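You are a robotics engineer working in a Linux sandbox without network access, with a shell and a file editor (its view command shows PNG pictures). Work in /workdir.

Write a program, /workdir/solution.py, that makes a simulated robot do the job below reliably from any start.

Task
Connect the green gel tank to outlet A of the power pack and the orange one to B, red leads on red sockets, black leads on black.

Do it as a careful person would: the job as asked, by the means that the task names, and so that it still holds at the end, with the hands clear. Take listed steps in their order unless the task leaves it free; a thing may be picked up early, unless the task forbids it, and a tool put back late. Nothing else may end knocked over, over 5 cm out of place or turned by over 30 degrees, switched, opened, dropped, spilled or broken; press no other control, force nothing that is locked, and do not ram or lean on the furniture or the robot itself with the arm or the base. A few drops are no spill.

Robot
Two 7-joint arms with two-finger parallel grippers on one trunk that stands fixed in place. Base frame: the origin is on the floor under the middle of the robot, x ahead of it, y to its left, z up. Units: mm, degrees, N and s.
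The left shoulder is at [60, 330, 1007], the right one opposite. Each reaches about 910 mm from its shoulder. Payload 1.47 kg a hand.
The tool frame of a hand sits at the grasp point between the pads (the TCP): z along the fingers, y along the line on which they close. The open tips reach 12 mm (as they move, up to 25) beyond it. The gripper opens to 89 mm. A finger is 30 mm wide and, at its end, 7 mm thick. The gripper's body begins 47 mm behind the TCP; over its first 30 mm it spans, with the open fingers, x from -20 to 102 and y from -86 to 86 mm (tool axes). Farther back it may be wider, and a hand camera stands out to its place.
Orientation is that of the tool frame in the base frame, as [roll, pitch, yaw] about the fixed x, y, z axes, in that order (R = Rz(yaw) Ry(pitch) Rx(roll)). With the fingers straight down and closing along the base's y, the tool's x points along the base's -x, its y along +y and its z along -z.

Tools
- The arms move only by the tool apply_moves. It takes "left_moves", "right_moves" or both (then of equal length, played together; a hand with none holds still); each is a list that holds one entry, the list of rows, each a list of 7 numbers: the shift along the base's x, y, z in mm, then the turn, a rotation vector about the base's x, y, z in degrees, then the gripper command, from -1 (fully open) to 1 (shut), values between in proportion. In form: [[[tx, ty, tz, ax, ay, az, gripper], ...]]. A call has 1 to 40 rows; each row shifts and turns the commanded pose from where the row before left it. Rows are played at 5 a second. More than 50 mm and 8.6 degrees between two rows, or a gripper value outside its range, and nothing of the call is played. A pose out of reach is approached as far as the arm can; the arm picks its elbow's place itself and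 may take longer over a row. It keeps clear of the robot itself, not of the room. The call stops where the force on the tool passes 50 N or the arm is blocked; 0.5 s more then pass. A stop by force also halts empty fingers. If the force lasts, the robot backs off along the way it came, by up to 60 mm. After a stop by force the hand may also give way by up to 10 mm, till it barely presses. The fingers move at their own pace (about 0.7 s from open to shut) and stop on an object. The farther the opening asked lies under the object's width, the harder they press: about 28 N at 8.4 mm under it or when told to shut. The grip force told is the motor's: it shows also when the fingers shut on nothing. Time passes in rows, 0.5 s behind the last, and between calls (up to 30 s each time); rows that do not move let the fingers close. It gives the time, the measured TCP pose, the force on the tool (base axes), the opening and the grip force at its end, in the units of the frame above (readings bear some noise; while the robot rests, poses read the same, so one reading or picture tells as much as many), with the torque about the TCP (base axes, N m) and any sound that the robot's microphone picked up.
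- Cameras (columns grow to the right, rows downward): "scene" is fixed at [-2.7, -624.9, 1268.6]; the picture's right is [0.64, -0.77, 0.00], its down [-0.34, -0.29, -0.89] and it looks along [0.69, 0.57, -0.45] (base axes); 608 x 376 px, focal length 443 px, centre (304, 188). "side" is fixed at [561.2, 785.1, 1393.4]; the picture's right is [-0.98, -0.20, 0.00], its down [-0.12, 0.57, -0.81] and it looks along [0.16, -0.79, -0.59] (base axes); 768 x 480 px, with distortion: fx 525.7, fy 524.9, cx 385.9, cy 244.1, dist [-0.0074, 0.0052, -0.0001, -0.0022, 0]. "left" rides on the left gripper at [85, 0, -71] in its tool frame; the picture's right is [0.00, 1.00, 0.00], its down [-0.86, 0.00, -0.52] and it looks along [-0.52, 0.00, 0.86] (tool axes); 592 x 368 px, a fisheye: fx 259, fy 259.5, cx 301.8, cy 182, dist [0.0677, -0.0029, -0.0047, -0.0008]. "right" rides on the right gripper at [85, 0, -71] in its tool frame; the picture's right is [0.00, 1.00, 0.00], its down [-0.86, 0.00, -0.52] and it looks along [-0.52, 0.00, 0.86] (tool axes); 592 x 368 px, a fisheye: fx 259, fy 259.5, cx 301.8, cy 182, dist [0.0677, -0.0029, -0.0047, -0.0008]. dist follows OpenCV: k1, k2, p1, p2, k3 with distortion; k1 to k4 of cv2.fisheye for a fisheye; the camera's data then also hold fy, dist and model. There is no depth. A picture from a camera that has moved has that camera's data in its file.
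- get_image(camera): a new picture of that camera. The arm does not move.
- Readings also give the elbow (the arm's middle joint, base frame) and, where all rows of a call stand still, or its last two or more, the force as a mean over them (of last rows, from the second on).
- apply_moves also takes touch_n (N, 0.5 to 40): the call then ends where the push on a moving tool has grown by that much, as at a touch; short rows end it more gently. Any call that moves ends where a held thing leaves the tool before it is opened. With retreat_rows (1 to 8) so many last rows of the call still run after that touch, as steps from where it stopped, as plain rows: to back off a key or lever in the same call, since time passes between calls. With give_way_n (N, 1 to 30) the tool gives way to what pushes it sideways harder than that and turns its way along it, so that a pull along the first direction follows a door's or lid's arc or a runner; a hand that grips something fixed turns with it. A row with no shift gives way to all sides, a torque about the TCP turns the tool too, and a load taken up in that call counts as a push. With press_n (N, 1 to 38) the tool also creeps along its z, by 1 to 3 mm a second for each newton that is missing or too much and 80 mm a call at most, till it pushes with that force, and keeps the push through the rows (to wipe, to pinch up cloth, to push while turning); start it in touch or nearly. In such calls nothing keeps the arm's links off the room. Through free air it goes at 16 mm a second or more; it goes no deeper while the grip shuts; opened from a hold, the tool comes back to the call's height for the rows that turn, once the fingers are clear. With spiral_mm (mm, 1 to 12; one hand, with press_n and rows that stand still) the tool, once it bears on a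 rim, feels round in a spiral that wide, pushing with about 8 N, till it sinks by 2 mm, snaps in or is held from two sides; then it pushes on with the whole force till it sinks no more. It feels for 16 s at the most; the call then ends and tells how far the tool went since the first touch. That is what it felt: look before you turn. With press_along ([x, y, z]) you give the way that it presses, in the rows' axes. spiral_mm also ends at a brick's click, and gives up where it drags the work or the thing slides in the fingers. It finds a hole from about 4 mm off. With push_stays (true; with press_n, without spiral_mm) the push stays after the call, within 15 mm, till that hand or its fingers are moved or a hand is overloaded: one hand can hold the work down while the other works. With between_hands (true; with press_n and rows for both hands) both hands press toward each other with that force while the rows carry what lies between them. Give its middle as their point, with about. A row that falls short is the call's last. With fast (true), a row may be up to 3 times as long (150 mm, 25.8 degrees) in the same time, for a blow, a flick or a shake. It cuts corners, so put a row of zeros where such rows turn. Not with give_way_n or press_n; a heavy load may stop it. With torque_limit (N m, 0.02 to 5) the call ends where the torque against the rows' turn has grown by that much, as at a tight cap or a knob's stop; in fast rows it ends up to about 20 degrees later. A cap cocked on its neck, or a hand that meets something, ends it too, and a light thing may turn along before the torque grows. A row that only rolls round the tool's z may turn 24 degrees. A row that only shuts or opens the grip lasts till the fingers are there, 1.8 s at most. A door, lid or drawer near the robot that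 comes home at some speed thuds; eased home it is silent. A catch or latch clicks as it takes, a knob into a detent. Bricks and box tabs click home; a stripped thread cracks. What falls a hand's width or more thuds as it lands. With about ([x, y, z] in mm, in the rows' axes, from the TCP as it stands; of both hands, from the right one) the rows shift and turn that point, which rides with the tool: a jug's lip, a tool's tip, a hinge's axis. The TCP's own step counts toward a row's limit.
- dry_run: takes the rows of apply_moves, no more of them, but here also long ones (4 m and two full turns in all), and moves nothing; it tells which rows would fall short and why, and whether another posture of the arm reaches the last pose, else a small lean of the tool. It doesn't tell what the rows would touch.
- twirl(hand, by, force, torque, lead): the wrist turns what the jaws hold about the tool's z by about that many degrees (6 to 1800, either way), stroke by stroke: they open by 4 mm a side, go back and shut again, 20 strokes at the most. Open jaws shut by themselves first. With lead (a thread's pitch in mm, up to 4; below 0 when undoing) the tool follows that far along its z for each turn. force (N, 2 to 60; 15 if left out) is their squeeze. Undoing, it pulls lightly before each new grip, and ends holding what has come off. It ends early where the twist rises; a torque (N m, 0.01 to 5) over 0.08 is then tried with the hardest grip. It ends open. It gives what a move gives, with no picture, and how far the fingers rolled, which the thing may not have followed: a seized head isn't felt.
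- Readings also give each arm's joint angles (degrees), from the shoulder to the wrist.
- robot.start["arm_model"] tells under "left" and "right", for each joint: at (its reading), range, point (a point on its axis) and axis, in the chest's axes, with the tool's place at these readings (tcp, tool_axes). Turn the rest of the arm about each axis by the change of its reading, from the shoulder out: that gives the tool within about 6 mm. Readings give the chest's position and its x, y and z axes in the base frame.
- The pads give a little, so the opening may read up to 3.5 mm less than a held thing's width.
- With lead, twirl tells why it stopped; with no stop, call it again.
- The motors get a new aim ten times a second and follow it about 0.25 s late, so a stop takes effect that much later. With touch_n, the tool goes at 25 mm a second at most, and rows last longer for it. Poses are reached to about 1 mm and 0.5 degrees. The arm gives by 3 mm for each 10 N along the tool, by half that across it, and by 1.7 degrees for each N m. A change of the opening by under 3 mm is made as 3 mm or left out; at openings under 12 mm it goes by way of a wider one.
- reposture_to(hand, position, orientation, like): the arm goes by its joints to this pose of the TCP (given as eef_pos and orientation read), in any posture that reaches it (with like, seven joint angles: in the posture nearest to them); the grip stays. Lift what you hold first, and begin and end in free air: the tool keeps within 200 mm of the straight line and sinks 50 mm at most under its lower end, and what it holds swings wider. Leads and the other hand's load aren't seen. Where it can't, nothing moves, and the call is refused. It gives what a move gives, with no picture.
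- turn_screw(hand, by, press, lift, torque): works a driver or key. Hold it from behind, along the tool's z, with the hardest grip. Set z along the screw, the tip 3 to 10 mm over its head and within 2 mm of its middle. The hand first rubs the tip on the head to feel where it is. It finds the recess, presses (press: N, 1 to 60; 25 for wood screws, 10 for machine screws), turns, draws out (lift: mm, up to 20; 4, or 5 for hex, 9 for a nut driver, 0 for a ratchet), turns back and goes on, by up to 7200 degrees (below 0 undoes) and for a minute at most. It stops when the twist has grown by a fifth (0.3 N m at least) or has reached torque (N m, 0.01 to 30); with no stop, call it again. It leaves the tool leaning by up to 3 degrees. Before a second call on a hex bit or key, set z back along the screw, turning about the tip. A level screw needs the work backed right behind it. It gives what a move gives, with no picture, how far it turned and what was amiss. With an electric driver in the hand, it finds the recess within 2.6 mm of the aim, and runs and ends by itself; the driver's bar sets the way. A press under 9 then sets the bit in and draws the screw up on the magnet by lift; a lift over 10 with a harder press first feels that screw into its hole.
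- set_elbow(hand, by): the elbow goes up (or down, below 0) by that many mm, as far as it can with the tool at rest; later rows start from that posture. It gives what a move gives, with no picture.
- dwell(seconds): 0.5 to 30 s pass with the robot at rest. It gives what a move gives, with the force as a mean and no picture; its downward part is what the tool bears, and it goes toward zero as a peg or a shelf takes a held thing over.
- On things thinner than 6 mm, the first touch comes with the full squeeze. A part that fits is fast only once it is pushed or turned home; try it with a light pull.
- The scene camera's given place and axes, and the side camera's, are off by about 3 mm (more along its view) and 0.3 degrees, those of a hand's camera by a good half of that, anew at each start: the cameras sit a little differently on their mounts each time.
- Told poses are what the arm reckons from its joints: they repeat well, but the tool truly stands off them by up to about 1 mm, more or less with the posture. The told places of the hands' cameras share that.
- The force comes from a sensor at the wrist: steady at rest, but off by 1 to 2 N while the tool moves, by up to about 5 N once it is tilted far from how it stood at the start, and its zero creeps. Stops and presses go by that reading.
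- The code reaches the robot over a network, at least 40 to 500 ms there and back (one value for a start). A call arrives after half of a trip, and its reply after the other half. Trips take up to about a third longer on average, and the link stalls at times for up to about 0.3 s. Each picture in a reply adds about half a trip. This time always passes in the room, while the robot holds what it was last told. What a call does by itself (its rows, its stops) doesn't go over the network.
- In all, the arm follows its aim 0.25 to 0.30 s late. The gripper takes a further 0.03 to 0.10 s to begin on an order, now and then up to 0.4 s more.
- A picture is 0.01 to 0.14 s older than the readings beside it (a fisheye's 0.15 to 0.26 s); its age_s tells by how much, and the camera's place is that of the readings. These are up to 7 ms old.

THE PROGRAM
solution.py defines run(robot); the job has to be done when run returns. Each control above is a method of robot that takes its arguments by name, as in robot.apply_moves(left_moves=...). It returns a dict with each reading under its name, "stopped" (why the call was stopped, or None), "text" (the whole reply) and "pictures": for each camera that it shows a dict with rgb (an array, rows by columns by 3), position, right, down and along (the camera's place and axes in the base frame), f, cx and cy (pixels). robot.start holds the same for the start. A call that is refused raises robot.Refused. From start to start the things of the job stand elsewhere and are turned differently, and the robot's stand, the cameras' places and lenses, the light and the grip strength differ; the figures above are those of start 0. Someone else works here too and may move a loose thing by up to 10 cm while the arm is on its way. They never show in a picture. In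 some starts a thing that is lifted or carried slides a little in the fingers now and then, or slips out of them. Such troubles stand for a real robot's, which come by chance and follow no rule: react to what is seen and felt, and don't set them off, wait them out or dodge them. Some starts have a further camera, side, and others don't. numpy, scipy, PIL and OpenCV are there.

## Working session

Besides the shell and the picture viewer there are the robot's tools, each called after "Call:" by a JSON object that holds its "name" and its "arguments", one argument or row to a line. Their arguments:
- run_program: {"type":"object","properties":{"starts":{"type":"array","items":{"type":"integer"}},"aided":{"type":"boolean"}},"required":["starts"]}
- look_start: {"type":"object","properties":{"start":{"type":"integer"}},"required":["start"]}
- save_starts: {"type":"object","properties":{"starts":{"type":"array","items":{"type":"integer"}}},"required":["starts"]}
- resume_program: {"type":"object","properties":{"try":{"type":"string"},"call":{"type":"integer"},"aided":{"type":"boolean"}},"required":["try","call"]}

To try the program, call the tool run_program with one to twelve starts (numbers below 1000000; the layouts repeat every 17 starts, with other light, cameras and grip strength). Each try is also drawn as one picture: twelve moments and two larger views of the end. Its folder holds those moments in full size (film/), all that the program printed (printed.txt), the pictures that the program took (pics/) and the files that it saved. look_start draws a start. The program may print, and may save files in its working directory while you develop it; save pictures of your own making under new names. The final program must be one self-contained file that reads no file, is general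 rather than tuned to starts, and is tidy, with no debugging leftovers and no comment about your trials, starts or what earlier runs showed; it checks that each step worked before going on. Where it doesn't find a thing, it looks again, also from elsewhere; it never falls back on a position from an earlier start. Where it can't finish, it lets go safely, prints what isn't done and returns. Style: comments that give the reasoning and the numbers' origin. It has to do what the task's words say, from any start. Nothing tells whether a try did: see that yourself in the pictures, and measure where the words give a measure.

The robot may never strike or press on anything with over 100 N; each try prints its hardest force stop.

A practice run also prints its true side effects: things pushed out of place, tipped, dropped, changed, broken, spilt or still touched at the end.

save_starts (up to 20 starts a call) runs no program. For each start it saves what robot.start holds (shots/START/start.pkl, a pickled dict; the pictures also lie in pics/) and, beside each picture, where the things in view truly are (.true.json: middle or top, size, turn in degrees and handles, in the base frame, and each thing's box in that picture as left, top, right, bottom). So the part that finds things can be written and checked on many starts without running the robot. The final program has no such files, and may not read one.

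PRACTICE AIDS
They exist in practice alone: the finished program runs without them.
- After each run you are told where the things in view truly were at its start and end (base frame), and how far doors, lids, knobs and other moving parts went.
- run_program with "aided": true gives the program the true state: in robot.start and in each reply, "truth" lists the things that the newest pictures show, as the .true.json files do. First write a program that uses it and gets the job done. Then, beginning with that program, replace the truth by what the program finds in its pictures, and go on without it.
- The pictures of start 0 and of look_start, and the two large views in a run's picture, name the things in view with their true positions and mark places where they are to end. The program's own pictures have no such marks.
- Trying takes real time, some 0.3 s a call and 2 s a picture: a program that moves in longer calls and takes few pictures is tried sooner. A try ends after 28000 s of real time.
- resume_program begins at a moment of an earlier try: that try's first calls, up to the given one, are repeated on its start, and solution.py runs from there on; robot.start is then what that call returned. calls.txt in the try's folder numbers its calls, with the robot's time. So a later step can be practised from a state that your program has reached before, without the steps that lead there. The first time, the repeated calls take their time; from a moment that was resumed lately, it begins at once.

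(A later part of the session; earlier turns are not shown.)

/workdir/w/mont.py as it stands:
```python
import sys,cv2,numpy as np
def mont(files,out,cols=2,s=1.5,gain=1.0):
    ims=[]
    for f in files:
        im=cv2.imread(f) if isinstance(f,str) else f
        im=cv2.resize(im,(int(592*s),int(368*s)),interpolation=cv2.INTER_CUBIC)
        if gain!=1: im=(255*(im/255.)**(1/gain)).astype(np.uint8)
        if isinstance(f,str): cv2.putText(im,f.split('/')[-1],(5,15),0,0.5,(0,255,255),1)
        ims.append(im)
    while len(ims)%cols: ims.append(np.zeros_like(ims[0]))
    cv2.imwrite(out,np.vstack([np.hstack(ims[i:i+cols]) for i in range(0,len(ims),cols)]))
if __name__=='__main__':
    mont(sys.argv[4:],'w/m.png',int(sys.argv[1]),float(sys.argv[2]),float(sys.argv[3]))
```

```bash
cd /workdir && sed -n 1,360p src/50_worker.py
```

```text
# --------------------------------------------------------------------------------------- the job

class Worker:
    """A hand and its share of the job: the tank and the two leads on its side of the pack."""

    TANK_ROLL = 55      # the fingers point this far inward at a post, clear of the arm's line
    WATCHING = (0, 20, 0)       # pitched like this, the camera looks nearly straight down
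    HOVER = 25          # from nearer than this the pin hides the socket's ring
    HEEL = np.array([-14, 0, FINGERTIP])        # the fingertips' lower edge when they lean

    def __init__(self, hand, bench):
        self.hand, self.bench = hand, bench
        self.outward = hand.side * Y
        self.tank_name = None
        self.helper = None
        self.failed_spots = []
        self.edge = None        # how far outward the bare table goes
        self.rest = None        # the wrench in free air, while this hand holds the pack
        self.idle = None        # the force reading of the empty hand at home
        self.tank_shifted = False

    @property
    def tank(self):
        return self.bench.tanks[self.tank_name]

    @property
    def lengthwise(self):
        """The heading of the tank's far end."""
        return wrap(2 * self.tank.heading) / 2

    def beside(self, ahead, aside, height):
        """A place counted from the tank's middle: along it, outward from it, up from the table."""
        return self.bench.level(self.tank.at + ahead * toward(self.lengthwise)
                                + aside * toward(self.lengthwise + 90 * self.hand.side), height)

    def lifted(self, height):
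        """The place over the hand's present one that is at least this high."""
        hand = self.hand
        return hand.within_reach([*hand.tcp[:2], max(hand.tcp[2], self.bench.table + height)], hand.angles)

    # --------------------------------------------------------------------------------- looking

    def home_pose(self):
        """Beside the pack and over the leads: from there the camera sees all of its side."""
        if self.bench.pack is None:
            return self.hand.chest + [540, 0, 30] + 320 * self.outward, self.WATCHING
        return self.bench.level(self.bench.pack.at - 175 * X + 320 * self.outward, 290), self.WATCHING

    def go_home(self):
        hand, (at, angles) = self.hand, self.home_pose()
        if norm(hand.tcp - at) > 5 or norm(hand.angles - angles) > 1:
            above = hand.within_reach([*hand.tcp[:2], max(hand.tcp[2], at[2] - 50)], hand.angles)
            # Pitching down before rolling back keeps the tool off the forearm's line, where the
            # wrist would flip.
            lowered = (hand.angles[0], min(hand.angles[1], 40), hand.angles[2])
            try:
                hand.go((above, None), ((2 * above + at) / 3, lowered), (at, angles))
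            except Trouble:
                hand.unwind(at, angles)
        joints = hand.read('joint angles')
        if max(abs(joints[2]), abs(joints[4])) > 30 or abs(joints[6]) > 60:
            hand.unwind(at, angles)

    def check_camera(self):
        """Pitched by 36 deg the camera sees the fingertips against the light table under them."""
        hand = self.hand
        for ahead in (115, 175):
            hand.go((self.home_pose()[0] + ahead * X, (0, 36, 0)))
            score, shift = find_camera_shift(hand.look(), float(hand.read('gripper_width')))
            if score > 0.4 and norm(shift) < 7:
                hand.camera_shift = shift
                break
        self.go_home()

    def feel_height(self):
        """Takes the table's height from a touch on the pack's top, which is sure to be bare."""
        hand, bench = self.hand, self.bench
        self.watch_pack()
        at = bench.level(bench.pack.at - 40 * X + 55 * self.outward, PACK_TOP + FINGERTIP)
        hand.go((at + 90 * UP, (0, 0, 0)), (at + 25 * UP, None))
        if hand.feel(at - 12 * UP, step=2):
            bench.table += hand.tcp[2] - at[2]
        self.go_home()

    def watch_pack(self):
        self.go_home()
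        at, angles = self.home_pose()
        for nearer in (0, 70, 130):
            if nearer:
                self.hand.go((at + nearer * (X / 2 - self.outward), angles))
            if self.bench.track_pack(self.hand.look()):
                break

    def overviews(self):
        """Yields views of this side: from home, then from other places."""
        self.go_home()
        self.idle = self.hand.wrench[:3]
        home, angles = self.home_pose()
        for ahead, aside in ((0, 0), (140, 40), (-30, 100), (10, -170)):
            if ahead:
                self.hand.go((home + ahead * X + aside * self.outward, angles))
            view = self.hand.look()
            self.bench.track_tank(view, self.tank_name)
            self.bench.track_pack(view)
            yield view

    def plugs_in(self, view, height):
        """The free plugs on this side that lie on the table (height 0), a lid or the pack.

        Plugs score about 1; things beyond the table's edge that look like one reach 0.75."""
        bench = self.bench
        middle = bench.level(view.tcp + 120 * X, height + PLUG_RADIUS)
        return [plug for plug in bench.free_plugs(view, middle, (260, 330))
                if (plug.at - bench.pack.at) @ self.outward > -PACK_HALF[1]
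                and (plug.at @ self.outward < self.edge + 15 or plug.score > 0.9)
                and (not height or bench.clearance(plug.at[None] - 8 * UP) < 0)]

    def size_up(self):
        """Notes where the table ends, and gives the leads' colours in the order to take them.

        The lead next to the tank goes first, so that the other is not drawn across it."""
        view = next(self.overviews())
        start = self.beside(0, 100, 0)
        self.edge = start @ self.outward + find_edge(view, start, self.outward)
        plugs = [plug for plug in self.plugs_in(view, 0) if plug.score > 0.6]
        inner = min(plugs, key=lambda plug: plug.at @ self.outward, default=None)
        return ('black', 'red') if inner and inner.colour == 'black' else ('red', 'black')

    def bare_spot(self, view, colour):
        """A place beside the tank that is clear of all plugs and of the other colour's lead."""
        chart = Chart(view, self.beside(0, 190, 3), (130, 110), 1)
        red = cv2.dilate(np.uint8(excess(chart.red, chart.green) > 0.15), np.ones((5, 5))) > 0
        other = (chart.darkness(35) > 0.35) & (red != (colour == 'red'))
        clutter = cv2.GaussianBlur(np.float32(other), (0, 0), 10)
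        plugs = self.plugs_in(view, 0)

        def cost(spot):
            return (chart.read(clutter, patch((-35, 45), (-15, 15), 1, 3), Pose(spot, 0))
                    + sum(np.all(np.abs(plug.at - spot)[:2] < (70, 35)) for plug in plugs)
                    + 5 * (spot @ self.outward > self.edge - 50)
                    + norm(spot - self.beside(-50, 165, 3)) / 3000)

        # From 125 mm on, the open fingers clear the tank whichever way the plug comes to lie.
        return min((self.beside(ahead, aside, 3) for ahead in (-50, -10) for aside in range(125, 251, 5)),
                   key=cost)

    # ---------------------------------------------------------------------------- taking a plug

    def grasp_pose(self, plug):
        """TCP and angles for a plug, and the room that they leave.

        Beside a tank the hand leans away about the plug's axis; past 20 deg the lower finger
        would stand on the table with the plug out of the jaws."""
        heading = wrap(plug.heading, self.hand.bearing(plug.at))
        corners = [(GRIP_BACK + x, y * (SNUG / 2 + 7), FINGERTIP) for x in (-15, 15) for y in (-1, 1)]
        options = []
        for pitch in (plug.tilt, 0):
            for roll in sorted(range(-20, 21, 2), key=abs):
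                angles = (heading, pitch, roll)
                axes = tool_axes(angles)
                depth = (lying_height(plug.tilt) + np.min(corners @ axes[2])) / axes[2, 2]
                at = plug.at - axes @ [-GRIP_BACK, 0, depth]
                room = self.bench.room(at, angles) if self.hand.reaches(at, angles) else -9
                options.append((at, angles, min(room, 4)))
        return max(options, key=lambda option: option[2])

    def failures_at(self, point):
        return sum(norm((point - spot)[:2]) < 15 for spot in self.failed_spots)

    def spot_plug(self, colour):
        """The handiest free plug of this colour.

        The lead's other plug gets dragged a little, so the one that is left should be the one with
        more room: farther from the tank, and from the table's edge beyond."""
        def cost(plug):
            _, (_, _, roll), room = self.grasp_pose(plug)
            return (-min(abs((plug.at - self.tank.at) @ self.outward - 190), 120) + 500 * plug.crowd
                    + 30 * (4 - room) + 10 * max(abs(roll) - 14, 0)
                    + 1000 * max(0.9 - plug.score, 0) + 120 * self.failures_at(plug.at))

        for view in self.overviews():
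            for height in (0, LID_TOP, PACK_TOP):
                plugs = [plug for plug in self.plugs_in(view, height) if plug.colour == colour
                         and (plug.score > 0.7 or not self.failures_at(plug.at))]
                if plugs:
                    return min(plugs, key=cost)
        raise Trouble(f'no free {colour} plug was found')

    def view_plug(self, plug, aside, above):
        """A view from `aside` mm to the left of a plug's line."""
        hand = self.hand
        angles = (wrap(plug.heading, hand.bearing(plug.at)), 0, 0)
        at = plug.at + tool_axes(angles) @ [-25, -aside, -above]
        while self.bench.room(at, angles) < 20:
            at[2] += 10
        hand.go((hand.within_reach(at, angles), angles))
        return hand.look()

    def close_look(self, plug):
        """The plug as seen from above and from 40 deg aside, which tells its height and tilt.

        A plug lies tilted when its cable rises right behind it."""
        bench = self.bench
        for _ in range(2):
            top = self.view_plug(plug, 0, 115)
            seen = [other for other in bench.free_plugs(top, plug.at, (130, 130))
                    if other.colour == plug.colour]
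            if not seen:
                raise Trouble('the plug is not where it was seen')
            guess, plug = plug, min(seen, key=lambda other: norm(other.at - plug.at) - 20 * other.score)
            if norm(plug.at - guess.at) < 25:
                break
        # The side away from the tank and toward the robot is tried first.
        left = toward(plug.heading + 90)
        for aside in np.array([130, 95, -130, -95]) * (1 if left @ (self.outward - X) > 0 else -1):
            # Other furniture may stand beyond the table's edge.
            if (plug.at + aside * left) @ self.outward > max(self.edge + 40, plug.at @ self.outward):
                continue
            fitted = fit_plug((top, self.view_plug(plug, aside, 95)), plug)
            if fitted and fitted.at[2] > bench.table - 3:
                # A cable that sinks to the table makes a level plug read up to 5 deg low.
                fitted = fitted._replace(tilt=0) if -9 < fitted.tilt < 3.5 else fitted
                # Lying on the table, it is at a height that is known better than it is seen.
                lying = bench.level(fitted.at, lying_height(fitted.tilt))
                return fitted._replace(at=top.onto(fitted.at, lying, UP)) \
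                    if fitted.at[2] < lying[2] + 5 else fitted
        raise Trouble('two views of the plug do not agree')

    def straddle(self, at, angles):
        """Brings the open fingers down on both sides of a plug.

        A fingertip may stand on a cable, which lies 4 mm high.  If it meets another plug, 8 mm or
        more, the fingers come down farther along and push that one away as they slide back."""
        hand, down = self.hand, tool_axes(angles)[:, 2]
        hand.go((at - 75 * down, angles))
        for shift in np.outer((0, 35, -35), toward(angles[0])):
            start = at + shift
            if self.bench.room(start, angles) < 0 or not hand.reaches(start, angles):
                continue
            hand.go((start - 30 * down, None), step=20)
            if not hand.feel(start - 14 * down):
                hand.feel(start + 6 * down, step=2)
            if (start - hand.tcp) @ down < 5.5:
                if shift.any():
                    hand.go((hand.tcp - 2 * down, None))
                    hand.feel(hand.tcp - shift, newtons=5, step=3)
                    hand.feel(at + 6 * down, step=2)
                return
            hand.go((start - 30 * down, None), step=20)
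        raise Trouble('the fingers did not come down beside the plug')

    def grasp(self, plug):
        """Takes the plug and lifts it; tells whether it sits deep and square enough."""
        hand = self.hand
        at, angles, room = self.grasp_pose(plug)
        if room < 0:
            raise Trouble('there is no room for the fingers at the plug')
        along, _, down = tool_axes(angles).T
        self.straddle(at, angles)
        # With the jaws nearly shut, a finger that leans or stood on a cable may get lower.
        if (plug.at - hand.tcp) @ down > 21:
            hand.go((hand.tcp - 1.5 * down, None))
            hand.grip(SNUG)
            hand.feel(at + 6 * down, step=2)
        depth = (plug.at - hand.tcp) @ down + 0.5
        if depth > FINGERTIP + 1:
            raise Trouble('the fingertips stand too high for the plug')
        hand.grip(0)
        if not hand.holds_plug():
            raise Trouble('the fingers shut on no plug')
        hand.tip = np.array([-GRIP_BACK - TIP_TO_MIDDLE, 0, min(depth, FINGERTIP)])
        # Giving toward the cable keeps a lead that lies taut from pulling on its tank.
        hand.go((hand.tcp - 6 * down, None),
                (hand.within_reach(hand.tcp - 40 * down + 15 * along, angles), None), step=10)
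        # Square, a plug shows 9 to 11 mm of its pin; 6 mm at 8 deg askew, which a lean still cures.
        return self.see_tip(hand.look(), 9) > 5.7 and depth < FINGERTIP - 0.5

    def see_tip(self, view, within):
        """Notes where the held pin's tip is; gives the length of pin seen, 0 for none."""
        if not self.hand.holds_plug():
            raise Trouble('the plug has slipped out')
        score, tip, length = find_tip(view, self.hand.tip, within)
        # A pin gives 0.11 to 0.25, anything else under 0.06; against the green lid it is as faint.
        if score < (0.04 if norm(tip - self.hand.tip) < 2 else 0.085):
            return 0
        self.hand.tip = tip
        return length

    def pick_up(self, plug):
        try:
            plug = self.close_look(plug)
            if not self.grasp(plug):
                raise Trouble('the plug sits badly in the fingers')
        except Trouble:
            self.failed_spots.append(plug.at)
            raise

    def lay_out(self, colour):
        """Brings the held plug to a bare spot, pin first, so that its cable trails flat behind it.

        If the lead catches on the way, the hand stays where it is."""
        hand, level = self.hand, self.bench.level
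        home, angles = self.home_pose()
        if hand.holds_plug() and hand.haul(
                (self.lifted(170), None),
                (self.beside(-60, 150, 190), (0, *self.level_out()[1:])),
                (level(home, 210), angles)):
            spot = self.bare_spot(hand.look(), colour)
            start = hand.within_reach(level(spot + 130 * X, 50), (0, 0, 0))
            if hand.haul((start + 50 * UP, (0, 0, 0))):
                hand.feel(start, step=10)
                hand.feel(level(spot, 45), newtons=2.5, step=10)

    def let_go(self):
        """Sets a held plug down on whatever lies under the hand, and backs off with open jaws."""
        hand = self.hand
        if hand.holds_plug():
            hand.go((None, (hand.angles[0], 0, 0)))
            hand.feel(self.bench.level(hand.tcp, FINGERTIP - 5), newtons=6)
        if hand.opening == 0:
            hand.grip(max(JAWS, hand.read('gripper_width') + 10))
        hand.go((hand.within_reach(hand.tcp - 50 * hand.axes[:, 2], hand.angles), None), step=15)
        hand.opening = JAWS

    # -------------------------------------------------------------------------------- carrying

    def plugging_pose(self, socket, gap):
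        """TCP and angles that put the pin's tip `gap` in front of a socket."""
        mouth, inward = self.bench.mouth(socket)
        if socket.on_pack:
            angles = (self.bench.pack.heading - 180 * self.hand.side, 0, 0)
        else:
            angles = (0, 90, -self.TANK_ROLL * self.hand.side)
        return mouth - gap * inward - tool_axes(angles) @ self.hand.tip, angles

    def draw_out(self):
        """Draws the lead out from under the tank's far corner; tells whether it came free.

        A tank that stands on a cable turns freely about its opposite foot, so the pull goes along
        that diagonal.  Up to 3.5 N free a pinched cable; one that lies round the foot would lift
        the tank at 5 N."""
        hand = self.hand
        way = [hand.within_reach(self.beside(*place), self.WATCHING) for place in
               ((0, 85, 60), (60, 82, 85), (110, 80, 110), (165, 92, 150), (165, 92, 215))]
        hand.go((way[0], self.WATCHING), step=8)
        for start, goal in zip(way, way[1:]):
            for point in np.linspace(start, goal, int(norm(goal - start) / 15) + 2)[1:]:
                hand.go((point, None), step=8)
                if norm(hand.wrench[:3] - self.idle) > 4.3:
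                    return False
        return True

    def shift_tank(self):
        """Lifts the tank by its far post and steps its foot out of the bend of a lead's U.

        The step is 35 mm ahead and 10 outward, which leaves the tank within 5 cm of its place."""
        hand, bench = self.hand, self.bench
        self.tank_shifted = True
        next(self.overviews())
```

```bash
cd /workdir && sed -n 360,700p src/50_worker.py
```

```text
        next(self.overviews())
        angles = (self.lengthwise, 28, 0)       # clear of a plug that is in the post
        at = self.beside(POST_ALONG['red'] - 10, 0, LID_TOP) - tool_axes(angles) @ self.HEEL
        hand.opening = 44
        hand.go((at + 110 * UP - 50 * X, angles), (at + 35 * UP - 25 * X, None), (at + 25 * UP, None), step=20)
        hand.feel(at - 6 * UP, step=2)
        if abs(hand.tcp[2] - at[2]) < 6:
            hand.go((hand.tcp + 2 * UP, None))
            hand.grip(0)
            if 21 < hand.read('gripper_width') < 31:       # a post is 26 mm wide
                low, shift = hand.tcp, self.beside(35, 10, 0) - self.beside(0, 0, 0)
                # The arm gives 5 mm under the load; the feet have to clear a 4 mm cable.
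                for point in (low + 15 * UP, low + 15 * UP + shift, low + shift):
                    hand.feel(point, newtons=12, step=3)
            hand.grip(44)
        hand.go((hand.tcp - 70 * hand.axes[:, 2], None), step=15)
        hand.opening = JAWS
        next(self.overviews())

    def lift_off(self, colour):
        """Lifts the plug with some give toward its cable, and frees a lead that runs to the tank."""
        hand, bench = self.hand, self.bench
        abreast = (hand.tcp - self.tank.at) @ self.outward > 75
        # A lead of 470 mm lies in a U, so it runs on straight for half of that.
        leg = bench.level(hand.tcp, 0) + np.outer(range(0, 240, 10), toward(hand.angles[0]))
        if not (abreast and abs(hand.angles[0]) < 45 and bench.clearance(leg) < 20):
            # Elsewhere than abreast of the tank it goes high enough to clear the seated plugs.
            hand.haul((hand.within_reach(self.lifted(110 if abreast else 170) + 30 * X, hand.angles), None))
            return
        start = hand.tcp, hand.angles
        while not self.draw_out():
            hand.go((self.beside(60, 85, 70), None), step=12)
            hand.haul((self.beside(0, 90, 60), None), start)
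            plug = Plug(bench.level(hand.tcp, PLUG_RADIUS), hand.angles[0], colour, 1, 0)
            self.let_go()
            if self.tank_shifted:
                raise Trouble('the lead stays hooked under the tank')
            self.shift_tank()
            self.pick_up(plug)

    def hoist(self, ahead, aside, top):
        """Lifts the lead from beyond a corner of the tank; tells whether it came up freely.

        A lead that lies round a corner catches under the lid's rim when pulled any other way."""
        return self.hand.haul(*(self.hand.reaching(self.beside(ahead, aside, height)) for height in (200, top)))

    def level_out(self):
        """Pitches down before any roll is undone, or the wrist would flip on the forearm's line."""
        heading, pitch, roll = self.hand.angles
        return heading, min(pitch, 20), roll

    def come_over(self, socket):
        """Takes a fresh look at the tank from beside it and goes over the post; False if caught."""
        hand, roll = self.hand, -self.TANK_ROLL * self.hand.side

        def near(angles):
            at = self.plugging_pose(socket, 70)[0] + 110 * self.outward
            return hand.within_reach(self.bench.level(at, 180), angles), angles

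        if hand.angles[1] > 50 and not hand.haul(near(hand.angles), near(self.level_out())) \
                or not hand.haul(near(self.WATCHING)):
            return False
        self.bench.track_tank(hand.look(), socket.tank)
        for pose in (*(near((0, pitch, roll)) for pitch in (20, 50, 80)), self.plugging_pose(socket, 70)):
            if not hand.haul(pose):
                return False
            hand.raise_elbow()
        return True

    def carry_to_tank(self, socket):
        for corner in (None, (170, 85), (100, 170)):
            if (not corner or self.hoist(*corner, 260)) and self.come_over(socket):
                return
            self.hand.go((None, self.level_out()))
        raise Trouble('the lead stays caught')

    def carry_to_pack(self, socket):
        """Lifts the lead until it hangs free, from each corner in turn, and brings it across."""
        hand, level = self.hand, self.bench.level
        front = self.beside(-90, 75, 340)
        hand.go(hand.reaching(self.beside(100, 130, 190)), step=25)
        for corner in 2 * ((120, 130), (150, -70), (30, -120), (-150, 130)):
            if self.hoist(*corner, 370) and hand.haul((front, (0, 0, 0))):
                break
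            # Toward the post the cable goes slack.
            hand.go((level((3 * hand.tcp + self.tank.at) / 4, 210), None), step=15)
        else:
            raise Trouble('the lead stays caught')
        at, angles = self.plugging_pose(socket, 55)
        if not hand.haul((front - 20 * UP, (angles[0] * 0.75, 0, 0)),
                         (hand.within_reach(level(at, 190), angles), angles)):
            raise Trouble('the lead caught on the way to the pack')

    def approach(self, socket):
        """Comes to hover before the socket; gives the view from there and the hole in it."""
        hand, bench = self.hand, self.bench
        for attempt in range(3):
            if socket.on_pack:
                self.helper.watch_pack()
            elif attempt and not self.come_over(socket):
                break
            # At the pack the hand comes down farther out, so the slack falls before the face.
            at, angles = self.plugging_pose(socket, self.HOVER + 20 * socket.on_pack)
            hand.go(([*at[:2], hand.tcp[2]], angles), step=20)
            if not hand.feel(at, newtons=4, step=10):
                found = self.aim(socket, bench.mouth(socket)[0])
                if found:
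                    return found
            hand.go((bench.level(hand.tcp, 170), None), step=15)
        raise Trouble('the socket was not found')

    def view_with_pin(self, inward):
        """A view in which the pin's tip is found; backing off changes what lies behind it."""
        hand = self.hand
        for _ in range(3):
            view = hand.look()
            if self.see_tip(view, 8):
                return view
            hand.go((hand.tcp - 6 * inward, None))
        raise Trouble('the pin is not seen between the fingers')

    def aim(self, socket, guess):
        """Hovers before a hole until it is seen straight ahead; gives that view and the hole.

        The gap between the fingers shows only 5 mm to each side, so the hand sweeps sideways."""
        hand, inward = self.hand, self.bench.mouth(socket)[1]
        square = tool_axes(hand.angles)
        for hole in guess + np.outer((0, 7, -7, 14, -14), square[:, 1]):
            for _ in range(3):
                at = hole - self.HOVER * inward - square @ hand.tip
                if norm(at - hand.tcp) > 2:
                    hand.go((at, None), step=6)
                view = self.view_with_pin(inward)
                score, seen, colour = find_hole(view, hole, inward)
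                if score < 0.1 or colour != socket.colour:
                    break
                if norm(seen - hole) < 5:
                    return view, seen
                hole = seen
        return None

    # ------------------------------------------------------------------------------ plugging in

    def hold_pack(self):
        """Presses the pack down and forward: alone it slides at 12 N, less than a plug takes.

        The hand leans back toward its own side, behind the middle, to leave room for the other."""
        hand, bench = self.hand, self.bench
        angles, back = (-55 * hand.side, 40, 0), toward(bench.pack.heading)
        at = bench.level(bench.pack.at + 20 * back, PACK_TOP) - tool_axes(angles) @ self.HEEL
        hand.opening = 0
        self.rest = None
        hand.go((at + 120 * UP, angles), (at + 30 * UP, None))
        self.rest = hand.wrench
        if not hand.feel(at - 10 * UP, step=3):
            raise Trouble('the top of the pack was not felt')
        # An arm that has given by 35 mm counts as blocked, which limits the push far out.
        push = -32 * UP - 12 * back
        push *= min(1, 30 / norm(hand.compliance()[:3, :3] @ push))
        for share in (0.5, 1):
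            hand.bear(share * push, self.HEEL, self.rest)
        hand.press(push, push_stays=True)

    def release_pack(self):
        hand = self.hand
        if self.rest is not None:
            hand.unload(self.HEEL, self.rest)
        hand.opening = JAWS
        self.go_home()

    def depth(self, hole, inward):
        return (self.hand.tcp + self.hand.axes @ self.hand.tip - hole) @ inward

    def enter(self, view, hole, inward):
        """Brings the pin 4 mm into its socket; gives the hole and the wrench in free air."""
        hand = self.hand
        square = tool_axes(hand.angles)

        def before(point, gap):
            return point - gap * inward - square @ hand.tip

        # A touch 6 mm beside the hole tells how far the face is, which one picture cannot.
        beside = hole + 6 * square[:, 1]
        hand.go((before(beside, 10), None), step=8)
        if not hand.feel(before(beside, -12), newtons=2.5, step=1.5):
            raise Trouble('the pin met no face beside the socket')
        hole = view.onto(hole, hand.tcp + hand.axes @ hand.tip, inward)
        # The joints' play shows when they turn back, so the aim is trimmed on the way in.
        hand.go((before(beside, 4), None), (before(hole, 9), None), step=4)
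        for gap in (5.5, 2.5):
            hand.go((before(hole, gap), None))
        rest = hand.wrench
        hand.feel(before(hole, -5), newtons=4, step=1.5)
        for push in (5, 7):
            if self.depth(hole, inward) < 3.5:
                hand.bear(push * inward, hand.tip, rest, inward)
        if self.depth(hole, inward) < 3.5:
            hand.press(8 * inward, spiral_mm=5)
            hand.bear(4 * inward, hand.tip, rest, inward)
        if self.depth(hole, inward) < 3.5:
            hand.unload(hand.tip, rest)
            raise Trouble('the pin missed the socket')
        return hole, rest

    def push_home(self, hole, inward, rest):
        """Pushes no harder than it takes, 4 N more at each stall, till the plug snaps in."""
        hand = self.hand
        hand.snapped = False
        push, advance, depth = 3, 2.5, self.depth(hole, inward)
        leans = [4, -4, -8]     # by more than 4 deg forward the fingers would meet the pack
        while not hand.snapped and push < (42 if depth > 8.8 else 24) and depth < PIN + 3:
            if hand.bear(push * inward, hand.tip, rest, advance * inward):
                break
            before, depth = depth, self.depth(hole, inward)
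            if depth > before + 0.7 and (rest - hand.wrench)[:3] @ inward < push + 2:
                advance = 2.5
            elif depth < 8.8 and push > 10 and leans:
                # The spring only begins at 10 mm; a stall before that means that the pin is askew.
                hand.lean, push, advance = leans.pop(0), 3, 0.5
            else:
                push, advance = push + 4, 0.5
        hand.unload(hand.tip, rest)
        hand.lean = 0
        return hand.snapped

    def plug_in(self, socket):
        hand, inward = self.hand, self.bench.mouth(socket)[1]
        view, hole = self.approach(socket)
        for attempt in range(2):
            try:
                hole, rest = self.enter(view, hole, inward)
                try:
                    if socket.on_pack:
                        self.helper.hold_pack()
                    if self.push_home(hole, inward, rest):
                        self.bench.seated.add(socket)
                        hand.grip(JAWS)
                        return
                finally:
                    if socket.on_pack:
                        self.helper.release_pack()
                raise Trouble('the plug did not snap in')
            except Trouble:
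                if socket in self.bench.seated:
                    raise
                hand.go((hand.tcp - (self.depth(hole, inward) + self.HOVER) * inward, None), step=4)
                found = attempt < 1 and self.aim(socket, hole)
                if not found:
                    raise
                view, hole = found

    def withdraw(self, socket):
        """Draws the open fingers straight back off the plug, then out from under its cable."""
        hand, level = self.hand, self.bench.level
        back = -hand.axes[:, 2]
        hand.go((hand.tcp + 45 * back - 4 * self.bench.mouth(socket)[1], None), step=12)
        clear = level(hand.tcp, 200) if socket.on_pack else level(hand.tcp + 80 * back, 170)
        if not hand.haul((hand.within_reach(clear, hand.angles), None)):
            raise Trouble('a lead hangs on the fingers')
        hand.raise_elbow()
        self.go_home()

    def connect(self, socket):
        """Fills one socket, starting again from the table whenever a step fails."""
        self.failed_spots = []
        for _ in range(4):
            try:
                self.pick_up(self.spot_plug(socket.colour))
                self.lift_off(socket.colour)
                (self.carry_to_pack if socket.on_pack else self.carry_to_tank)(socket)
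                self.plug_in(socket)
                self.withdraw(socket)
            except Trouble as trouble:
                print(f'{describe(socket)}: {trouble}')
                self.recover(socket.colour)
            if socket in self.bench.seated:
                return

    def recover(self, colour):
        """Lays down what the hand holds and clears it; a step that fails holds up no later one."""
        for _ in range(2):
            for step in (lambda: self.lay_out(colour), self.let_go, self.go_home):
                try:
                    step()
                except Trouble as trouble:
                    print(f'While clearing the {self.hand.name} hand: {trouble}')
            if self.hand.opening:
                return

    def wire_tank(self):
        """Goes through both leads twice: a plug that was hemmed in may be free the second time."""
        for colour in 2 * self.size_up():
            post, outlet = (Socket(self.tank_name, colour, on_pack) for on_pack in (False, True))
            if post not in self.bench.seated:
                self.connect(post)
            if post in self.bench.seated and outlet not in self.bench.seated:
                self.connect(outlet)


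def get_ready(workers, bench):
    """Sets the hands beside the work, checks their cameras and finds the bench's things."""
    def survey(shifts):
        for shift in shifts:
            for worker in workers:
                at, angles = worker.home_pose()
                worker.hand.go((at + shift, angles))
            names = bench.survey([worker.hand.look() for worker in workers])
            if names:
                for worker, name in zip(workers, names):
                    worker.tank_name = name
                return True
        return False

    for worker in workers:
        x, _, z = worker.hand.tcp
        worker.hand.go(([x, worker.home_pose()[0][1], z + 20], None))
    if not survey(((0, 0, 0), (60, 0, 40), (-60, 80, 40), (0, -80, 40), (0, 80, 0))):
        raise Trouble('the tanks and the pack were not all found')
    for worker in workers:
        worker.check_camera()
    survey(((0, 0, 0), (-40, 0, 20)))
    min(workers, key=lambda worker: norm(worker.hand.shoulder - bench.pack.at)).feel_height()


def run(robot):
    link, bench = Link(robot), Bench()
    workers = [Worker(Hand(link, name), bench) for name in ('left', 'right')]
    workers[0].helper, workers[1].helper = workers[::-1]
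    try:
        get_ready(workers, bench)
        for worker in sorted(workers, key=lambda worker: worker.tank_name):
            worker.wire_tank()
    except Trouble as trouble:
        print(f'Stopped: {trouble}.')
    missing = [describe(socket) for place in SOCKET_LEFT for on_pack in (False, True)
               if (socket := Socket(*place, on_pack)) not in bench.seated]
    print('Not done: ' + '; '.join(missing) + '.' if missing else 'All eight plugs are in.')
```

```bash
cd /workdir && cat src/20_see.py src/40_bench.py
```

```text
# ---------------------------------------------------------------------------------------- seeing

def finger_points(width):
    """Corners of both fingers' outlines in the tool frame, one array for each finger."""
    return [np.array([(sx * half, side * (width / 2 + y), z) for z, reach, half in FINGER
                      for y in (0, reach) for sx in (-1, 1)]) for side in (-1, 1)]


class View:
    """A hand camera's picture with its fisheye model."""

    def __init__(self, picture, mount, shift, width):
        """`mount` is the camera's told place and axes on the tool, `shift` what it is off by."""
        self.eye = np.array(picture['position'], float)
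        self.axes = np.column_stack([picture[k] for k in ('right', 'down', 'along')])
        self.focal = np.array([picture['f'], picture.get('fy', picture['f'])])
        self.centre = np.array([picture['cx'], picture['cy']])
        self.dist = np.array(picture['dist'], float)
        self.tool = self.axes @ mount[1].T
        self.tcp = self.eye - self.tool @ mount[0]
        self.eye += self.tool @ shift
        # Table, floor and walls are grey, so the median tint of the picture is the colour cast.
        rgb = np.asarray(picture['rgb'], np.float32)
        lit = rgb[rgb.min(axis=2) > 25]
        self.rgb = rgb / np.median(lit / lit.mean(axis=1, keepdims=True), axis=0)
        # The black fingers look like black plugs, so what they cover counts as unseen.
        self.open = np.ones(rgb.shape[:2], np.uint8)
        for finger in finger_points(width):
            for k in range(0, len(finger) - 4, 4):
                corners = self.pixels(self.tcp + finger[k:k + 8] @ self.tool.T)
                cv2.fillConvexPoly(self.open, cv2.convexHull(np.int32(corners)), 0)
        self.open = cv2.erode(self.open, np.ones((7, 7), np.uint8))     # and 3 px of blur

    def pixels(self, points):
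        q = (points - self.eye) @ self.axes
        off = np.hypot(q[..., 0], q[..., 1])
        angle = np.arctan2(off, q[..., 2])
        bent = angle * np.polyval([*self.dist[3::-1], 1], angle ** 2)
        pixels = q[..., :2] * (bent / np.maximum(off, 1e-9))[..., None] * self.focal + self.centre
        return np.where(angle[..., None] < 1.5, pixels, pixels * 9)     # the model ends near 90 deg

    def onto(self, point, plane, normal):
        """Where the line of sight through `point` meets the plane through `plane`."""
        ray = point - self.eye
        return self.eye + ray * ((plane - self.eye) @ normal) / (ray @ normal)


class Chart:
    """A view redrawn true to scale on a plane, with x down the rows and y along the columns."""

    def __init__(self, view, middle, half, step, axes=(X, Y)):
        self.middle, self.step, self.axes = np.array(middle, float), step, np.array(axes)
        self.half = np.round(np.array(half) / step).astype(int)
        rows, columns = np.mgrid[-self.half[0]:self.half[0] + 1, -self.half[1]:self.half[1] + 1]
        points = self.middle + np.dstack([rows, columns]) * step @ self.axes
        pixels = view.pixels(points).astype(np.float32)
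        rgb = cv2.remap(view.rgb, pixels, None, cv2.INTER_CUBIC, borderMode=cv2.BORDER_REPLICATE)
        # The offset keeps the grain in dark parts from showing as colour.
        self.red, self.green, self.blue = np.maximum(rgb, 0).transpose(2, 0, 1) + 6
        rim = np.linalg.norm((pixels - view.centre) / view.focal, axis=2) > 1.12    # lens's edge
        self.seen = (cv2.remap(view.open, pixels, None, cv2.INTER_NEAREST) > 0) & ~rim

    def darkness(self, widest):
        """0 to 1: how much darker than their surroundings things up to `widest` across are.

        Green is used because red and black leads are equally dark in it."""
        size = int(widest / self.step) | 1
        ground = cv2.morphologyEx(cv2.GaussianBlur(self.green, (0, 0), 1.2 / self.step), cv2.MORPH_CLOSE,
                                  cv2.getStructuringElement(cv2.MORPH_ELLIPSE, (size, size)))
        return np.clip(1 - self.green / ground, 0, 1) * self.seen

    def offsets(self, pattern, turn):
        c, s = np.cos(np.radians(turn)), np.sin(np.radians(turn))
        return pattern[:, :2] @ [[c, s], [-s, c]] / self.step

    def read(self, layer, pattern, pose):
        """The layer's weighted sum under a pattern laid at the given pose."""
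        spots = self.half + self.axes @ (pose.at - self.middle) / self.step \
            + self.offsets(pattern, pose.heading)
        return float(map_coordinates(layer, spots.T, order=1) @ pattern[:, 2])

    def response(self, layer, pattern, turn):
        """What `read` gives at every pixel."""
        spots = np.round(self.offsets(pattern, turn)).astype(int)
        reach = np.abs(spots).max(axis=0)
        kernel = np.zeros(2 * reach + 1, np.float32)
        np.add.at(kernel, tuple((spots + reach).T), pattern[:, 2])
        return cv2.filter2D(np.float32(layer), -1, kernel, borderType=cv2.BORDER_REPLICATE)

    def matches(self, parts, turns=(0,), apart=10):
        """Yields (score, pose) of a thing, the best first.

        Its parts are pairs of layer and pattern.  The weakest part gives the score, so that all
        of them have to be there; all together then settle the pose."""
        best = np.full(self.seen.shape, -np.inf, np.float32)
        best_turn = np.zeros_like(best)
        for turn in turns:
            weakest = np.min([self.response(*part, turn) for part in parts], axis=0)
            best_turn[weakest > best] = turn
            best = np.maximum(best, weakest)

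        def pose(x):
            return Pose(self.middle + x[:2] @ self.axes, x[2] if len(turns) > 1 else turns[0])

        while True:
            peak = np.unravel_index(best.argmax(), best.shape)
            start = np.r_[(peak - self.half) * self.step, best_turn[peak]]
            simplex = start + np.vstack([np.zeros(3), np.diag([self.step, self.step, 3])])
            fit = minimize(lambda x: -sum(self.read(*part, pose(x)) for part in parts), start,
                           method='Nelder-Mead', options={'initial_simplex': simplex, 'maxfev': 200})
            yield float(best[peak]), pose(fit.x)
            cv2.circle(best, (int(peak[1]), int(peak[0])), int(apart / self.step), -9, -1)


def patch(xs, ys, weight, pitch=1.0):
    """Points (x, y, weight) that fill a rectangle and share the weight."""
    x, y = np.meshgrid(*(np.linspace(a, b, int(abs(b - a) / pitch) + 1) for a, b in (xs, ys)))
    return np.column_stack([x.ravel(), y.ravel(), np.full(x.size, weight / x.size)])


def both_sides(xs, ys, weight, pitch=1.0):
    half = patch(xs, ys, weight / 2, pitch)
    return np.vstack([half, half * [1, -1, 1]])


def arc(radii, start, weight, span=60):
    points = [r * toward(a)[:2] for r in radii for a in range(start, start + span, 15)]
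    return np.column_stack([points, np.full(len(points), weight / len(points))])


def excess(a, b):
    """By how much one colour channel outweighs another, whatever the brightness."""
    return (a - b) / (a + b)


def lid_pattern():
    """The whole lid, and a 6 mm band on each side of its edge that pins the edge down."""
    long, wide = TANK_HALF
    parts = [patch((-long, long), (-wide, wide), 0.5, 4)]
    for offset, weight in ((-1, 0.125), (1, -0.125)):
        band = np.array([1, 6]) * offset
        ends = patch(long + band, (-wide, wide), weight / 2, 2)
        parts += [both_sides((-long, long), wide + band, weight, 2), ends, ends * [-1, 1, 1]]
    return np.vstack(parts)


def find_tank(view, colour, middle, half):
    """Score (1: all of it in plain view) and pose of a lid in the plane of `middle`.

    The heading points to the red post."""
    chart = Chart(view, middle, half, 2)
    warm, yellow = excess(chart.red, chart.green), excess(chart.green, chart.blue)
    # The lids reach 0.25 in this measure, their glow on the white pack 0.08.
    tint = np.minimum(warm if colour == 'orange' else -warm, yellow)
    lid = np.clip((tint - 0.12) / 0.05, -1, 1) * chart.seen
    score, tank = next(chart.matches([(lid, lid_pattern())], range(-90, 90, 4)))
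    redness = {}
    for heading in (tank.heading, tank.heading + 180):
        post = tank.at + POST_ALONG['red'] * toward(heading) + (POST_TOP - LID_TOP) * UP
        top = Chart(view, post, (9, 9), 1)
        redness[heading] = np.median(excess(top.red, top.green))
    return score, Pose(tank.at, wrap(max(redness, key=redness.get)))


def find_pack(view, middle, half):
    """Score and pose of the pack's top; the heading points from its face to its back.

    It is known by its vents: six dark lines of 140 mm, from 3 to 53 mm behind the middle."""
    chart = Chart(view, middle, half, 1.25)
    vents = [patch((x - 1, x + 1), (-68, 68), 1 / 6) for x in range(3, 54, 10)]
    ribs = [patch((x - 1, x + 1), (-68, 68), -1 / 7) for x in range(-2, 59, 10)]
    plain = [both_sides((0, 56), (72, 80), -0.15), both_sides((0, 56), (60, 68), 0.15),
             patch((-14, -4), (-68, 68), -0.2), patch((60, 68), (-68, 68), -0.2)]
    return next(chart.matches([(chart.darkness(9), np.vstack(vents + ribs + plain))],
                              np.arange(-45, 46, 1.5)))


def find_edge(view, start, outward):
    """How far the bare table goes on from `start`, up to 300 mm: its shade is even till there."""
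    chart = Chart(view, start + 160 * outward, (120, 160), 1, (X, outward))
    # The median along the table's depth leaves only narrow dips of the cables, which are closed.
    shade = grey_closing(np.median(np.log(chart.green), axis=0), 13)
    # Within 10 mm a soft shadow changes the shade by a tenth, the drop to the floor by a half.
    steps = np.flatnonzero(np.abs(shade[10:] - shade[:-10]) > 0.25)
    return min(steps[0] + 10, 300) if steps.size else 300


# A plug as seen from above, about its middle, with x from the pin to the cable: a dark barrel with
# light flanks that ends at the pin and goes on as a thin cable, and the pin's yellow.
BARREL = np.vstack([patch((-11, 17), (-4.5, 4.5), 1), both_sides((-11, 17), (8, 11), -0.8),
                    both_sides((-26, -15), (3.5, 6), -0.3), patch((20, 40), (-1.5, 1.5), 0.2),
                    both_sides((26, 40), (5, 8), -0.2)])
BRASS = [np.vstack([patch((-27, -15), (-1.2, 1.2), 1), patch((-27, -15), flank, -1)])
         for flank in ((4, 6), (-6, -4))]
CORE = patch((-10, 16), (-4, 4), 1)
FINGER_ROOM = both_sides((-10, 23), (8.5, 19), 1)


def find_plugs(view, middle, half, axes=(X, Y)):
    """The free plugs that lie in a plane through `middle`, the plainest first."""
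    chart = Chart(view, middle, half, 1, axes)
    dark = np.clip((chart.darkness(35) - 0.2) / 0.3, 0, 1)      # a lead gives 0.6, its shadow 0.2
    yellow = np.minimum(chart.red, chart.green) - chart.blue
    brass = np.clip(yellow / cv2.blur(chart.green, (25, 25)), 0, 0.25) * chart.seen * 6
    parts = [(dark, BARREL)] * 2 + [(brass, pattern) for pattern in BRASS]
    plugs = []
    for count, (score, pose) in enumerate(chart.matches(parts, range(-180, 180, 10), apart=11)):
        if score < 0.4 or count == 25:
            return plugs
        redness = chart.read(excess(chart.red, chart.green), CORE, pose)
        if chart.read(dark, CORE, pose) > 0.68 and all(norm(pose.at - p.at) > 9 for p in plugs):
            plugs.append(Plug(*pose, 'red' if redness > 0.25 else 'black', score,
                              chart.read(np.float32(dark > 0.7), FINGER_ROOM, pose)))


def find_hole(view, guess, inward):
    """Score, place and colour of the empty socket near `guess`, on a face square to `inward`.

    Its mouth is a light ring, 2.9 mm in radius, round a dark hole."""
    across = unit(view.tool[:, 1] - inward * (view.tool[:, 1] @ inward))
    chart = Chart(view, guess, (22, 18), 0.3, (np.cross(inward, across), across))
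    light = np.log(cv2.GaussianBlur(chart.green + chart.blue, (0, 0), 1))
    # Every sixth of the ring has to be lighter than both sides of it, which no edge or letter is.
    sixths = [np.vstack([arc([2.6, 2.9, 3.2], start, 1), arc(beside, start, -1)])
              for start in range(0, 360, 60) for beside in ([0.6, 1.2], [4.6, 5.2])]
    score, hole = next(chart.matches([(light, sixth) for sixth in sixths]))
    redness = chart.read(excess(chart.red, chart.green), arc([5, 6], 0, 1, 360), hole)
    return score, hole.at, 'red' if redness > 0.25 else 'black'


def find_tip(view, guess, within):
    """Score and place of the held pin's tip, both it and `guess` in the tool frame, and how long
    a piece of the pin shows before the barrel.

    One view leaves its depth open: it is taken to lie at the guess's tool z."""
    chart = Chart(view, view.tcp + view.tool @ guess, (within + 15, 7), 0.3, view.tool.T[:2])
    brass = excess(np.minimum(chart.red, chart.green), chart.blue)
    end = np.vstack([patch((0.3, 4), (-1, 1), 1, 0.5), patch((-4, -0.3), (-1, 1), -1, 0.5)])
    sides = [np.vstack([patch((1.5, 5), (-1, 1), 1, 0.5), patch((1.5, 5), ys, -1, 0.5)])
             for ys in ((3, 4), (-4, -3))]
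    for score, seen in chart.matches([(brass, part) for part in (end, end, *sides)], apart=2):
        tip = view.tool.T @ (seen.at - view.tcp)
        # The jaws hold the plug in their middle, or beside a cable that they caught with it.
        if abs(tip[1]) < 2.5 and abs(tip[0] - guess[0]) < within or score < 0:
            break
    along = [chart.read(brass, patch((x, x), (-1, 1), 1, 0.5), seen) for x in np.arange(1.5, 15, 0.25)]
    return score, tip, 1.5 + 0.25 * np.sum(np.minimum.accumulate(along) > np.median(along[:10]) / 2)


def find_camera_shift(view, width):
    """Score, and the shift of the camera on its mount that makes it see the fingertips in place.

    A camera sits up to 4 mm off, which would use up the play between the jaws and a plug."""
    middle = np.array([13.8, 0, FINGERTIP])     # of the fingertips' corners on the camera's side
    chart = Chart(view, view.tcp + view.tool @ middle, (9, 22), 0.3, view.tool.T[:2])
    end = np.vstack([patch((-2, -0.3), (2, 5), -1, 0.5), patch((0.3, 2), (2, 5), 1, 0.5)])
    pad = np.vstack([patch((-8, -1), (1, 2.7), -1, 0.5), patch((-8, -1), (-1.3, 0.4), 1, 0.5)])
    edges = [(edge + [0, width / 2, 0]) * [1, side, 1] for edge in (end, pad) for side in (-1, 1)]
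    score, seen = next(chart.matches([(np.log(chart.green), edge) for edge in edges]))
    return score, middle - view.tool.T @ (seen.at - view.tcp)


def nearest_point(*sights):
    """The point nearest to some (eye, point) lines of sight, and by how much they miss it."""
    across = [np.eye(3) - np.outer(p - eye, p - eye) / norm(p - eye) ** 2 for eye, p in sights]
    point = np.linalg.solve(sum(across), sum(m @ eye for m, (eye, _) in zip(across, sights)))
    return point, sum(norm(m @ (point - eye)) for m, (eye, _) in zip(across, sights))


def fit_plug(views, plug):
    """The plug in space, from a view from above and one from aside; None if they do not agree.

    Each view shows it best in a plane that holds its axis and faces the camera.  The axis is where
    the two planes of sight through the plug meet."""
    at, axis = plug.at, toward(plug.heading)
    for _ in range(3):
        sights, normals = [], []
        for view in views:
            axes = np.array([axis, unit(np.cross(at - view.eye, axis))])
            seen = [other for other in find_plugs(view, at, (70, 70), axes)
                    if other.colour == plug.colour and abs(other.heading) < 50]
            if not seen:
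                return None
            other = min(seen, key=lambda other: norm(other.at - at))
            sights.append((view.eye, other.at))
            normals.append(np.cross(other.at - view.eye, toward(other.heading)[:2] @ axes))
        at, miss = nearest_point(*sights)
        axis = unit(np.cross(*normals) * (np.cross(*normals) @ axis))
    if miss > 4:
        return None
    return plug._replace(at=at, heading=heading_of(axis), tilt=float(np.degrees(np.arcsin(axis[2]))))


# ------------------------------------------------------------------------------ where things are

Socket = namedtuple('Socket', 'tank colour on_pack')


def describe(socket):
    place = f'outlet {"AB"[socket.tank == "orange"]}' if socket.on_pack else f'the {socket.tank} tank'
    return f'{socket.colour} socket of {place}'


def lying_height(tilt):
    """How high a plug's middle is when it rests on its barrel's rims or on its 4 mm pin's tip."""
    sin, cos = np.sin(np.radians(tilt)), np.cos(np.radians(tilt))
    return max(ahead * sin + radius * cos
               for ahead, radius in ((TIP_TO_MIDDLE, 2), (13, PLUG_RADIUS), (-19, PLUG_RADIUS)))


def box_distance(points, pose, half, top):
    """How far points lie outside a box that stands on the table; below zero inside."""
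    along, across = toward(pose.heading), toward(pose.heading + 90)
    out = np.column_stack([np.abs((points - pose.at) @ along) - half[0],
                           np.abs((points - pose.at) @ across) - half[1], points[:, 2] - top])
    return np.linalg.norm(np.maximum(out, 0), axis=1) + np.minimum(out.max(axis=1), 0)


def gripper_points():
    """Points on the outside of the gripper, its jaws ready for a plug, in the tool frame."""
    points = [np.linspace(finger[k], finger[k + 4], 6)
              for finger in finger_points(JAWS) for k in range(len(finger) - 4)]
    points.append([(104, y, -69) for y in (-25, 25)] + [(-54, y, -84) for y in (-30, 30)])
    return np.vstack(points)            # the last are the camera and the box on the other side


class Bench:
    """What is known of the table, the pack, the tanks and the plugs that are in."""

    GRIPPER = gripper_points()

    def __init__(self):
        self.table = None
        self.pack = None
        self.tanks = {}
        self.seated = set()

    def level(self, point, height):
        return np.array([point[0], point[1], self.table + height])

    def mouth(self, socket):
        """The middle of a socket's mouth, and the way into it."""
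        if socket.on_pack:
            inward, left = toward(self.pack.heading), toward(self.pack.heading + 90)
            at = self.pack.at - PACK_HALF[0] * inward + SOCKET_LEFT[socket[:2]] * left
            return self.level(at, SOCKET_HEIGHT), inward
        tank = self.tanks[socket.tank]
        return self.level(tank.at + POST_ALONG[socket.colour] * toward(tank.heading), POST_TOP), -UP

    def clearance(self, points):
        """The least distance from these points to the pack, the tanks and the seated plugs."""
        boxes = [(self.pack, PACK_HALF, PACK_TOP)]
        for name, tank in self.tanks.items():
            boxes.append((tank, TANK_HALF, LID_TOP))
            for colour in POST_ALONG:
                post = Socket(name, colour, False)
                # A seated plug and the upright start of its cable stand 70 mm above the post.
                boxes.append((Pose(self.mouth(post)[0], tank.heading), (13, 13),
                              POST_TOP + 70 * (post in self.seated)))
        for socket in self.seated:
            if socket.on_pack:
                at, inward = self.mouth(socket)
                boxes.append((Pose(at - 21 * inward, self.pack.heading), (21, 6), SOCKET_HEIGHT + 6))
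        return min(box_distance(points, pose, half, self.table + top).min()
                   for pose, half, top in boxes)

    def room(self, at, angles):
        return self.clearance(at + self.GRIPPER @ tool_axes(angles).T)

    def survey(self, views):
        """Finds both tanks, the pack between them and the table's height in a view of each side.

        Gives the tanks' colours, or None."""
        def best_tank(view, names, heights):
            return max(((*find_tank(view, name, [*view.tcp[:2] + [80, 0], z], (280, 330)), name)
                        for name in names for z in heights), key=lambda found: found[0])

        # A lid has its true size only in a chart at its true height.
        lids = [best_tank(view, ('green', 'orange'), view.tcp[2] - np.arange(150, 330, 25))
                for view in views]
        names = [name for _, _, name in lids]
        if min(score for score, _, _ in lids) < 0.4 or names[0] == names[1]:
            return None
        # The two views of the pack's top then give the height to a few millimetres.
        top = (lids[0][1].at + lids[1][1].at) / 2 + (PACK_TOP - LID_TOP) * UP
        for _ in range(2):
            packs = [find_pack(view, top, (220, 200)) for view in views]
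            top, miss = nearest_point(*((view.eye, pack.at) for view, (_, pack) in zip(views, packs)))
        if min(score for score, _ in packs) < 0.17 or miss > 12:
            return None
        self.table = top[2] - PACK_TOP
        self.pack = Pose(top, np.mean([pack.heading for _, pack in packs]))
        for view, name in zip(views, names):
            self.tanks[name] = best_tank(view, [name], [self.table + LID_TOP])[1]
        return names

    def track_tank(self, view, name):
        """Follows a tank, which may have been moved by up to 10 cm, if enough of it is seen."""
        known = self.tanks[name]
        score, tank = find_tank(view, name, self.level(known.at, LID_TOP), (230, 180))
        if score > 0.4:
            self.tanks[name] = Pose(tank.at, known.heading + wrap(2 * (tank.heading - known.heading)) / 2)

    def track_pack(self, view):
        score, pack = find_pack(view, self.level(self.pack.at, PACK_TOP), (190, 200))
        if score > 0.17:
            self.pack = pack
        return score > 0.17

    def free_plugs(self, view, middle, half):
        """Plugs in a level plane, without those that would lie behind something solid."""
        return [plug for plug in find_plugs(view, middle, half)
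                if self.clearance(np.linspace(plug.at, view.eye, 60)[1:]) > 0]
```

Call:
{"name": "look_start", "arguments": {
  "start": 15
}}

```text
t: 0.0
left_eef_pos: [417.7, 198.2, 1035.4]
left_orientation: [-180.0, -0.1, 179.9]
left_wrist_force: [0.0, 0.0, 0.0]
left_torque: [0.0, 0.0, 0.0]
left_gripper_width: 89.0
left_gripper_force: 0.1
left_joint angles: [38.6, -19.8, -15.8, 124.7, -5.4, 74.5, -154.9]
left_elbow: [29.2, 373.1, 1299.9]
right_eef_pos: [423.1, -188.1, 1076.7]
right_orientation: [-179.9, 0.0, 179.9]
right_wrist_force: [0.0, 0.0, 0.0]
right_torque: [0.0, 0.0, 0.0]
right_gripper_width: 89.0
right_gripper_force: 0.1
right_joint angles: [82.0, -28.3, -47.1, 115.6, -20.5, 84.9, -139.4]
right_elbow: [83.0, -442.3, 1281.9]
chest position: [0.1, -0.1, 1007.1]
chest axes: [[1.0, -0.0004, 0.0], [0.0004, 1.0, 0.0], [0.0, 0.0, 1.0]]
pictures: runs/020_start15/pics/000_scene.png, runs/020_start15/pics/000_right.png, runs/020_start15/pics/000_left.png, runs/020_start15/pics/000_side.png
```

```bash
cd /workdir && ls runs | tail -30 && ls runs/019_start51015 runs/019_start51015/pics | head -60 && cat w/x2.py && cat w/vm.py
```

```text
014_start728140
014_start770942
014_start826025
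014_start828123
014_start887629
014_start937957
014_start939243
015_start34015
015_start592226
015_start728140
015_start887629
015_start937957
016_start887629
017_start51003
017_start51005
017_start51006
017_start51007
017_start51008
017_start51009
017_start51010
017_start51011
017_start51013
017_start51014
017_start51015
017_start51016
018_start51015
019_start34015
019_start51007
019_start51015
020_start15
runs/019_start51015:
calls.txt
film
film.png
log.txt
pics
printed.txt
solution.py
states.pkl
views.pkl

runs/019_start51015/pics:
000_left.json
000_left.png
000_right.json
000_right.png
000_scene.json
000_scene.png
000_side.json
000_side.png
007_left.json
007_left.png
008_right.json
008_right.png
011_left.json
011_left.png
014_right.json
014_right.png
019_left.json
019_left.png
020_right.json
020_right.png
021_right.json
021_right.png
027_right.json
027_right.png
028_right.json
028_right.png
032_right.json
032_right.png
034_right.json
034_right.png
043_right.json
043_right.png
076_right.json
076_right.png
090_right.json
090_right.png
092_right.json
092_right.png
095_right.json
095_right.png
103_right.json
103_right.png
139_right.json
139_right.png
141_right.json
141_right.png
144_right.json
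144_right.png

def _run(robot):
    link, bench = Link(robot), Bench()
    W = [Worker(Hand(link, name), bench) for name in ('left', 'right')]
    W[0].helper, W[1].helper = W[::-1]
    get_ready(W, bench)
    w = W[1]
    w.size_up()
    for on_pack in (False, True):
        w.connect(Socket(w.tank_name, 'black', on_pack))
    next(w.overviews())
    print(sorted(map(tuple, bench.seated)))
import sys,pickle,glob,cv2,numpy as np
sys.path.insert(0,'/workdir/w')
from mont import mont
# vm.py cols scale RUN_START:n,n,...
ims=[]
for a in sys.argv[3:]:
    r,ns=a.split(':');d='/workdir/runs/'+r.replace('_','_start');F=[f for f in sorted(glob.glob(d+'/pics/*.png'),key=lambda f:int(f.split('/')[-1].split('_')[0])) if not f.split('/')[-1].startswith('000') and ('left' in f or 'right' in f)]
    for n in ns.split(','):
        im=cv2.imread(F[int(n)-1]);cv2.putText(im,f'{r} v{n}',(5,15),0,0.5,(0,255,255),1);ims.append(im)
mont(ims,'/workdir/w/m.png',int(sys.argv[1]),float(sys.argv[2]),1.2)
```

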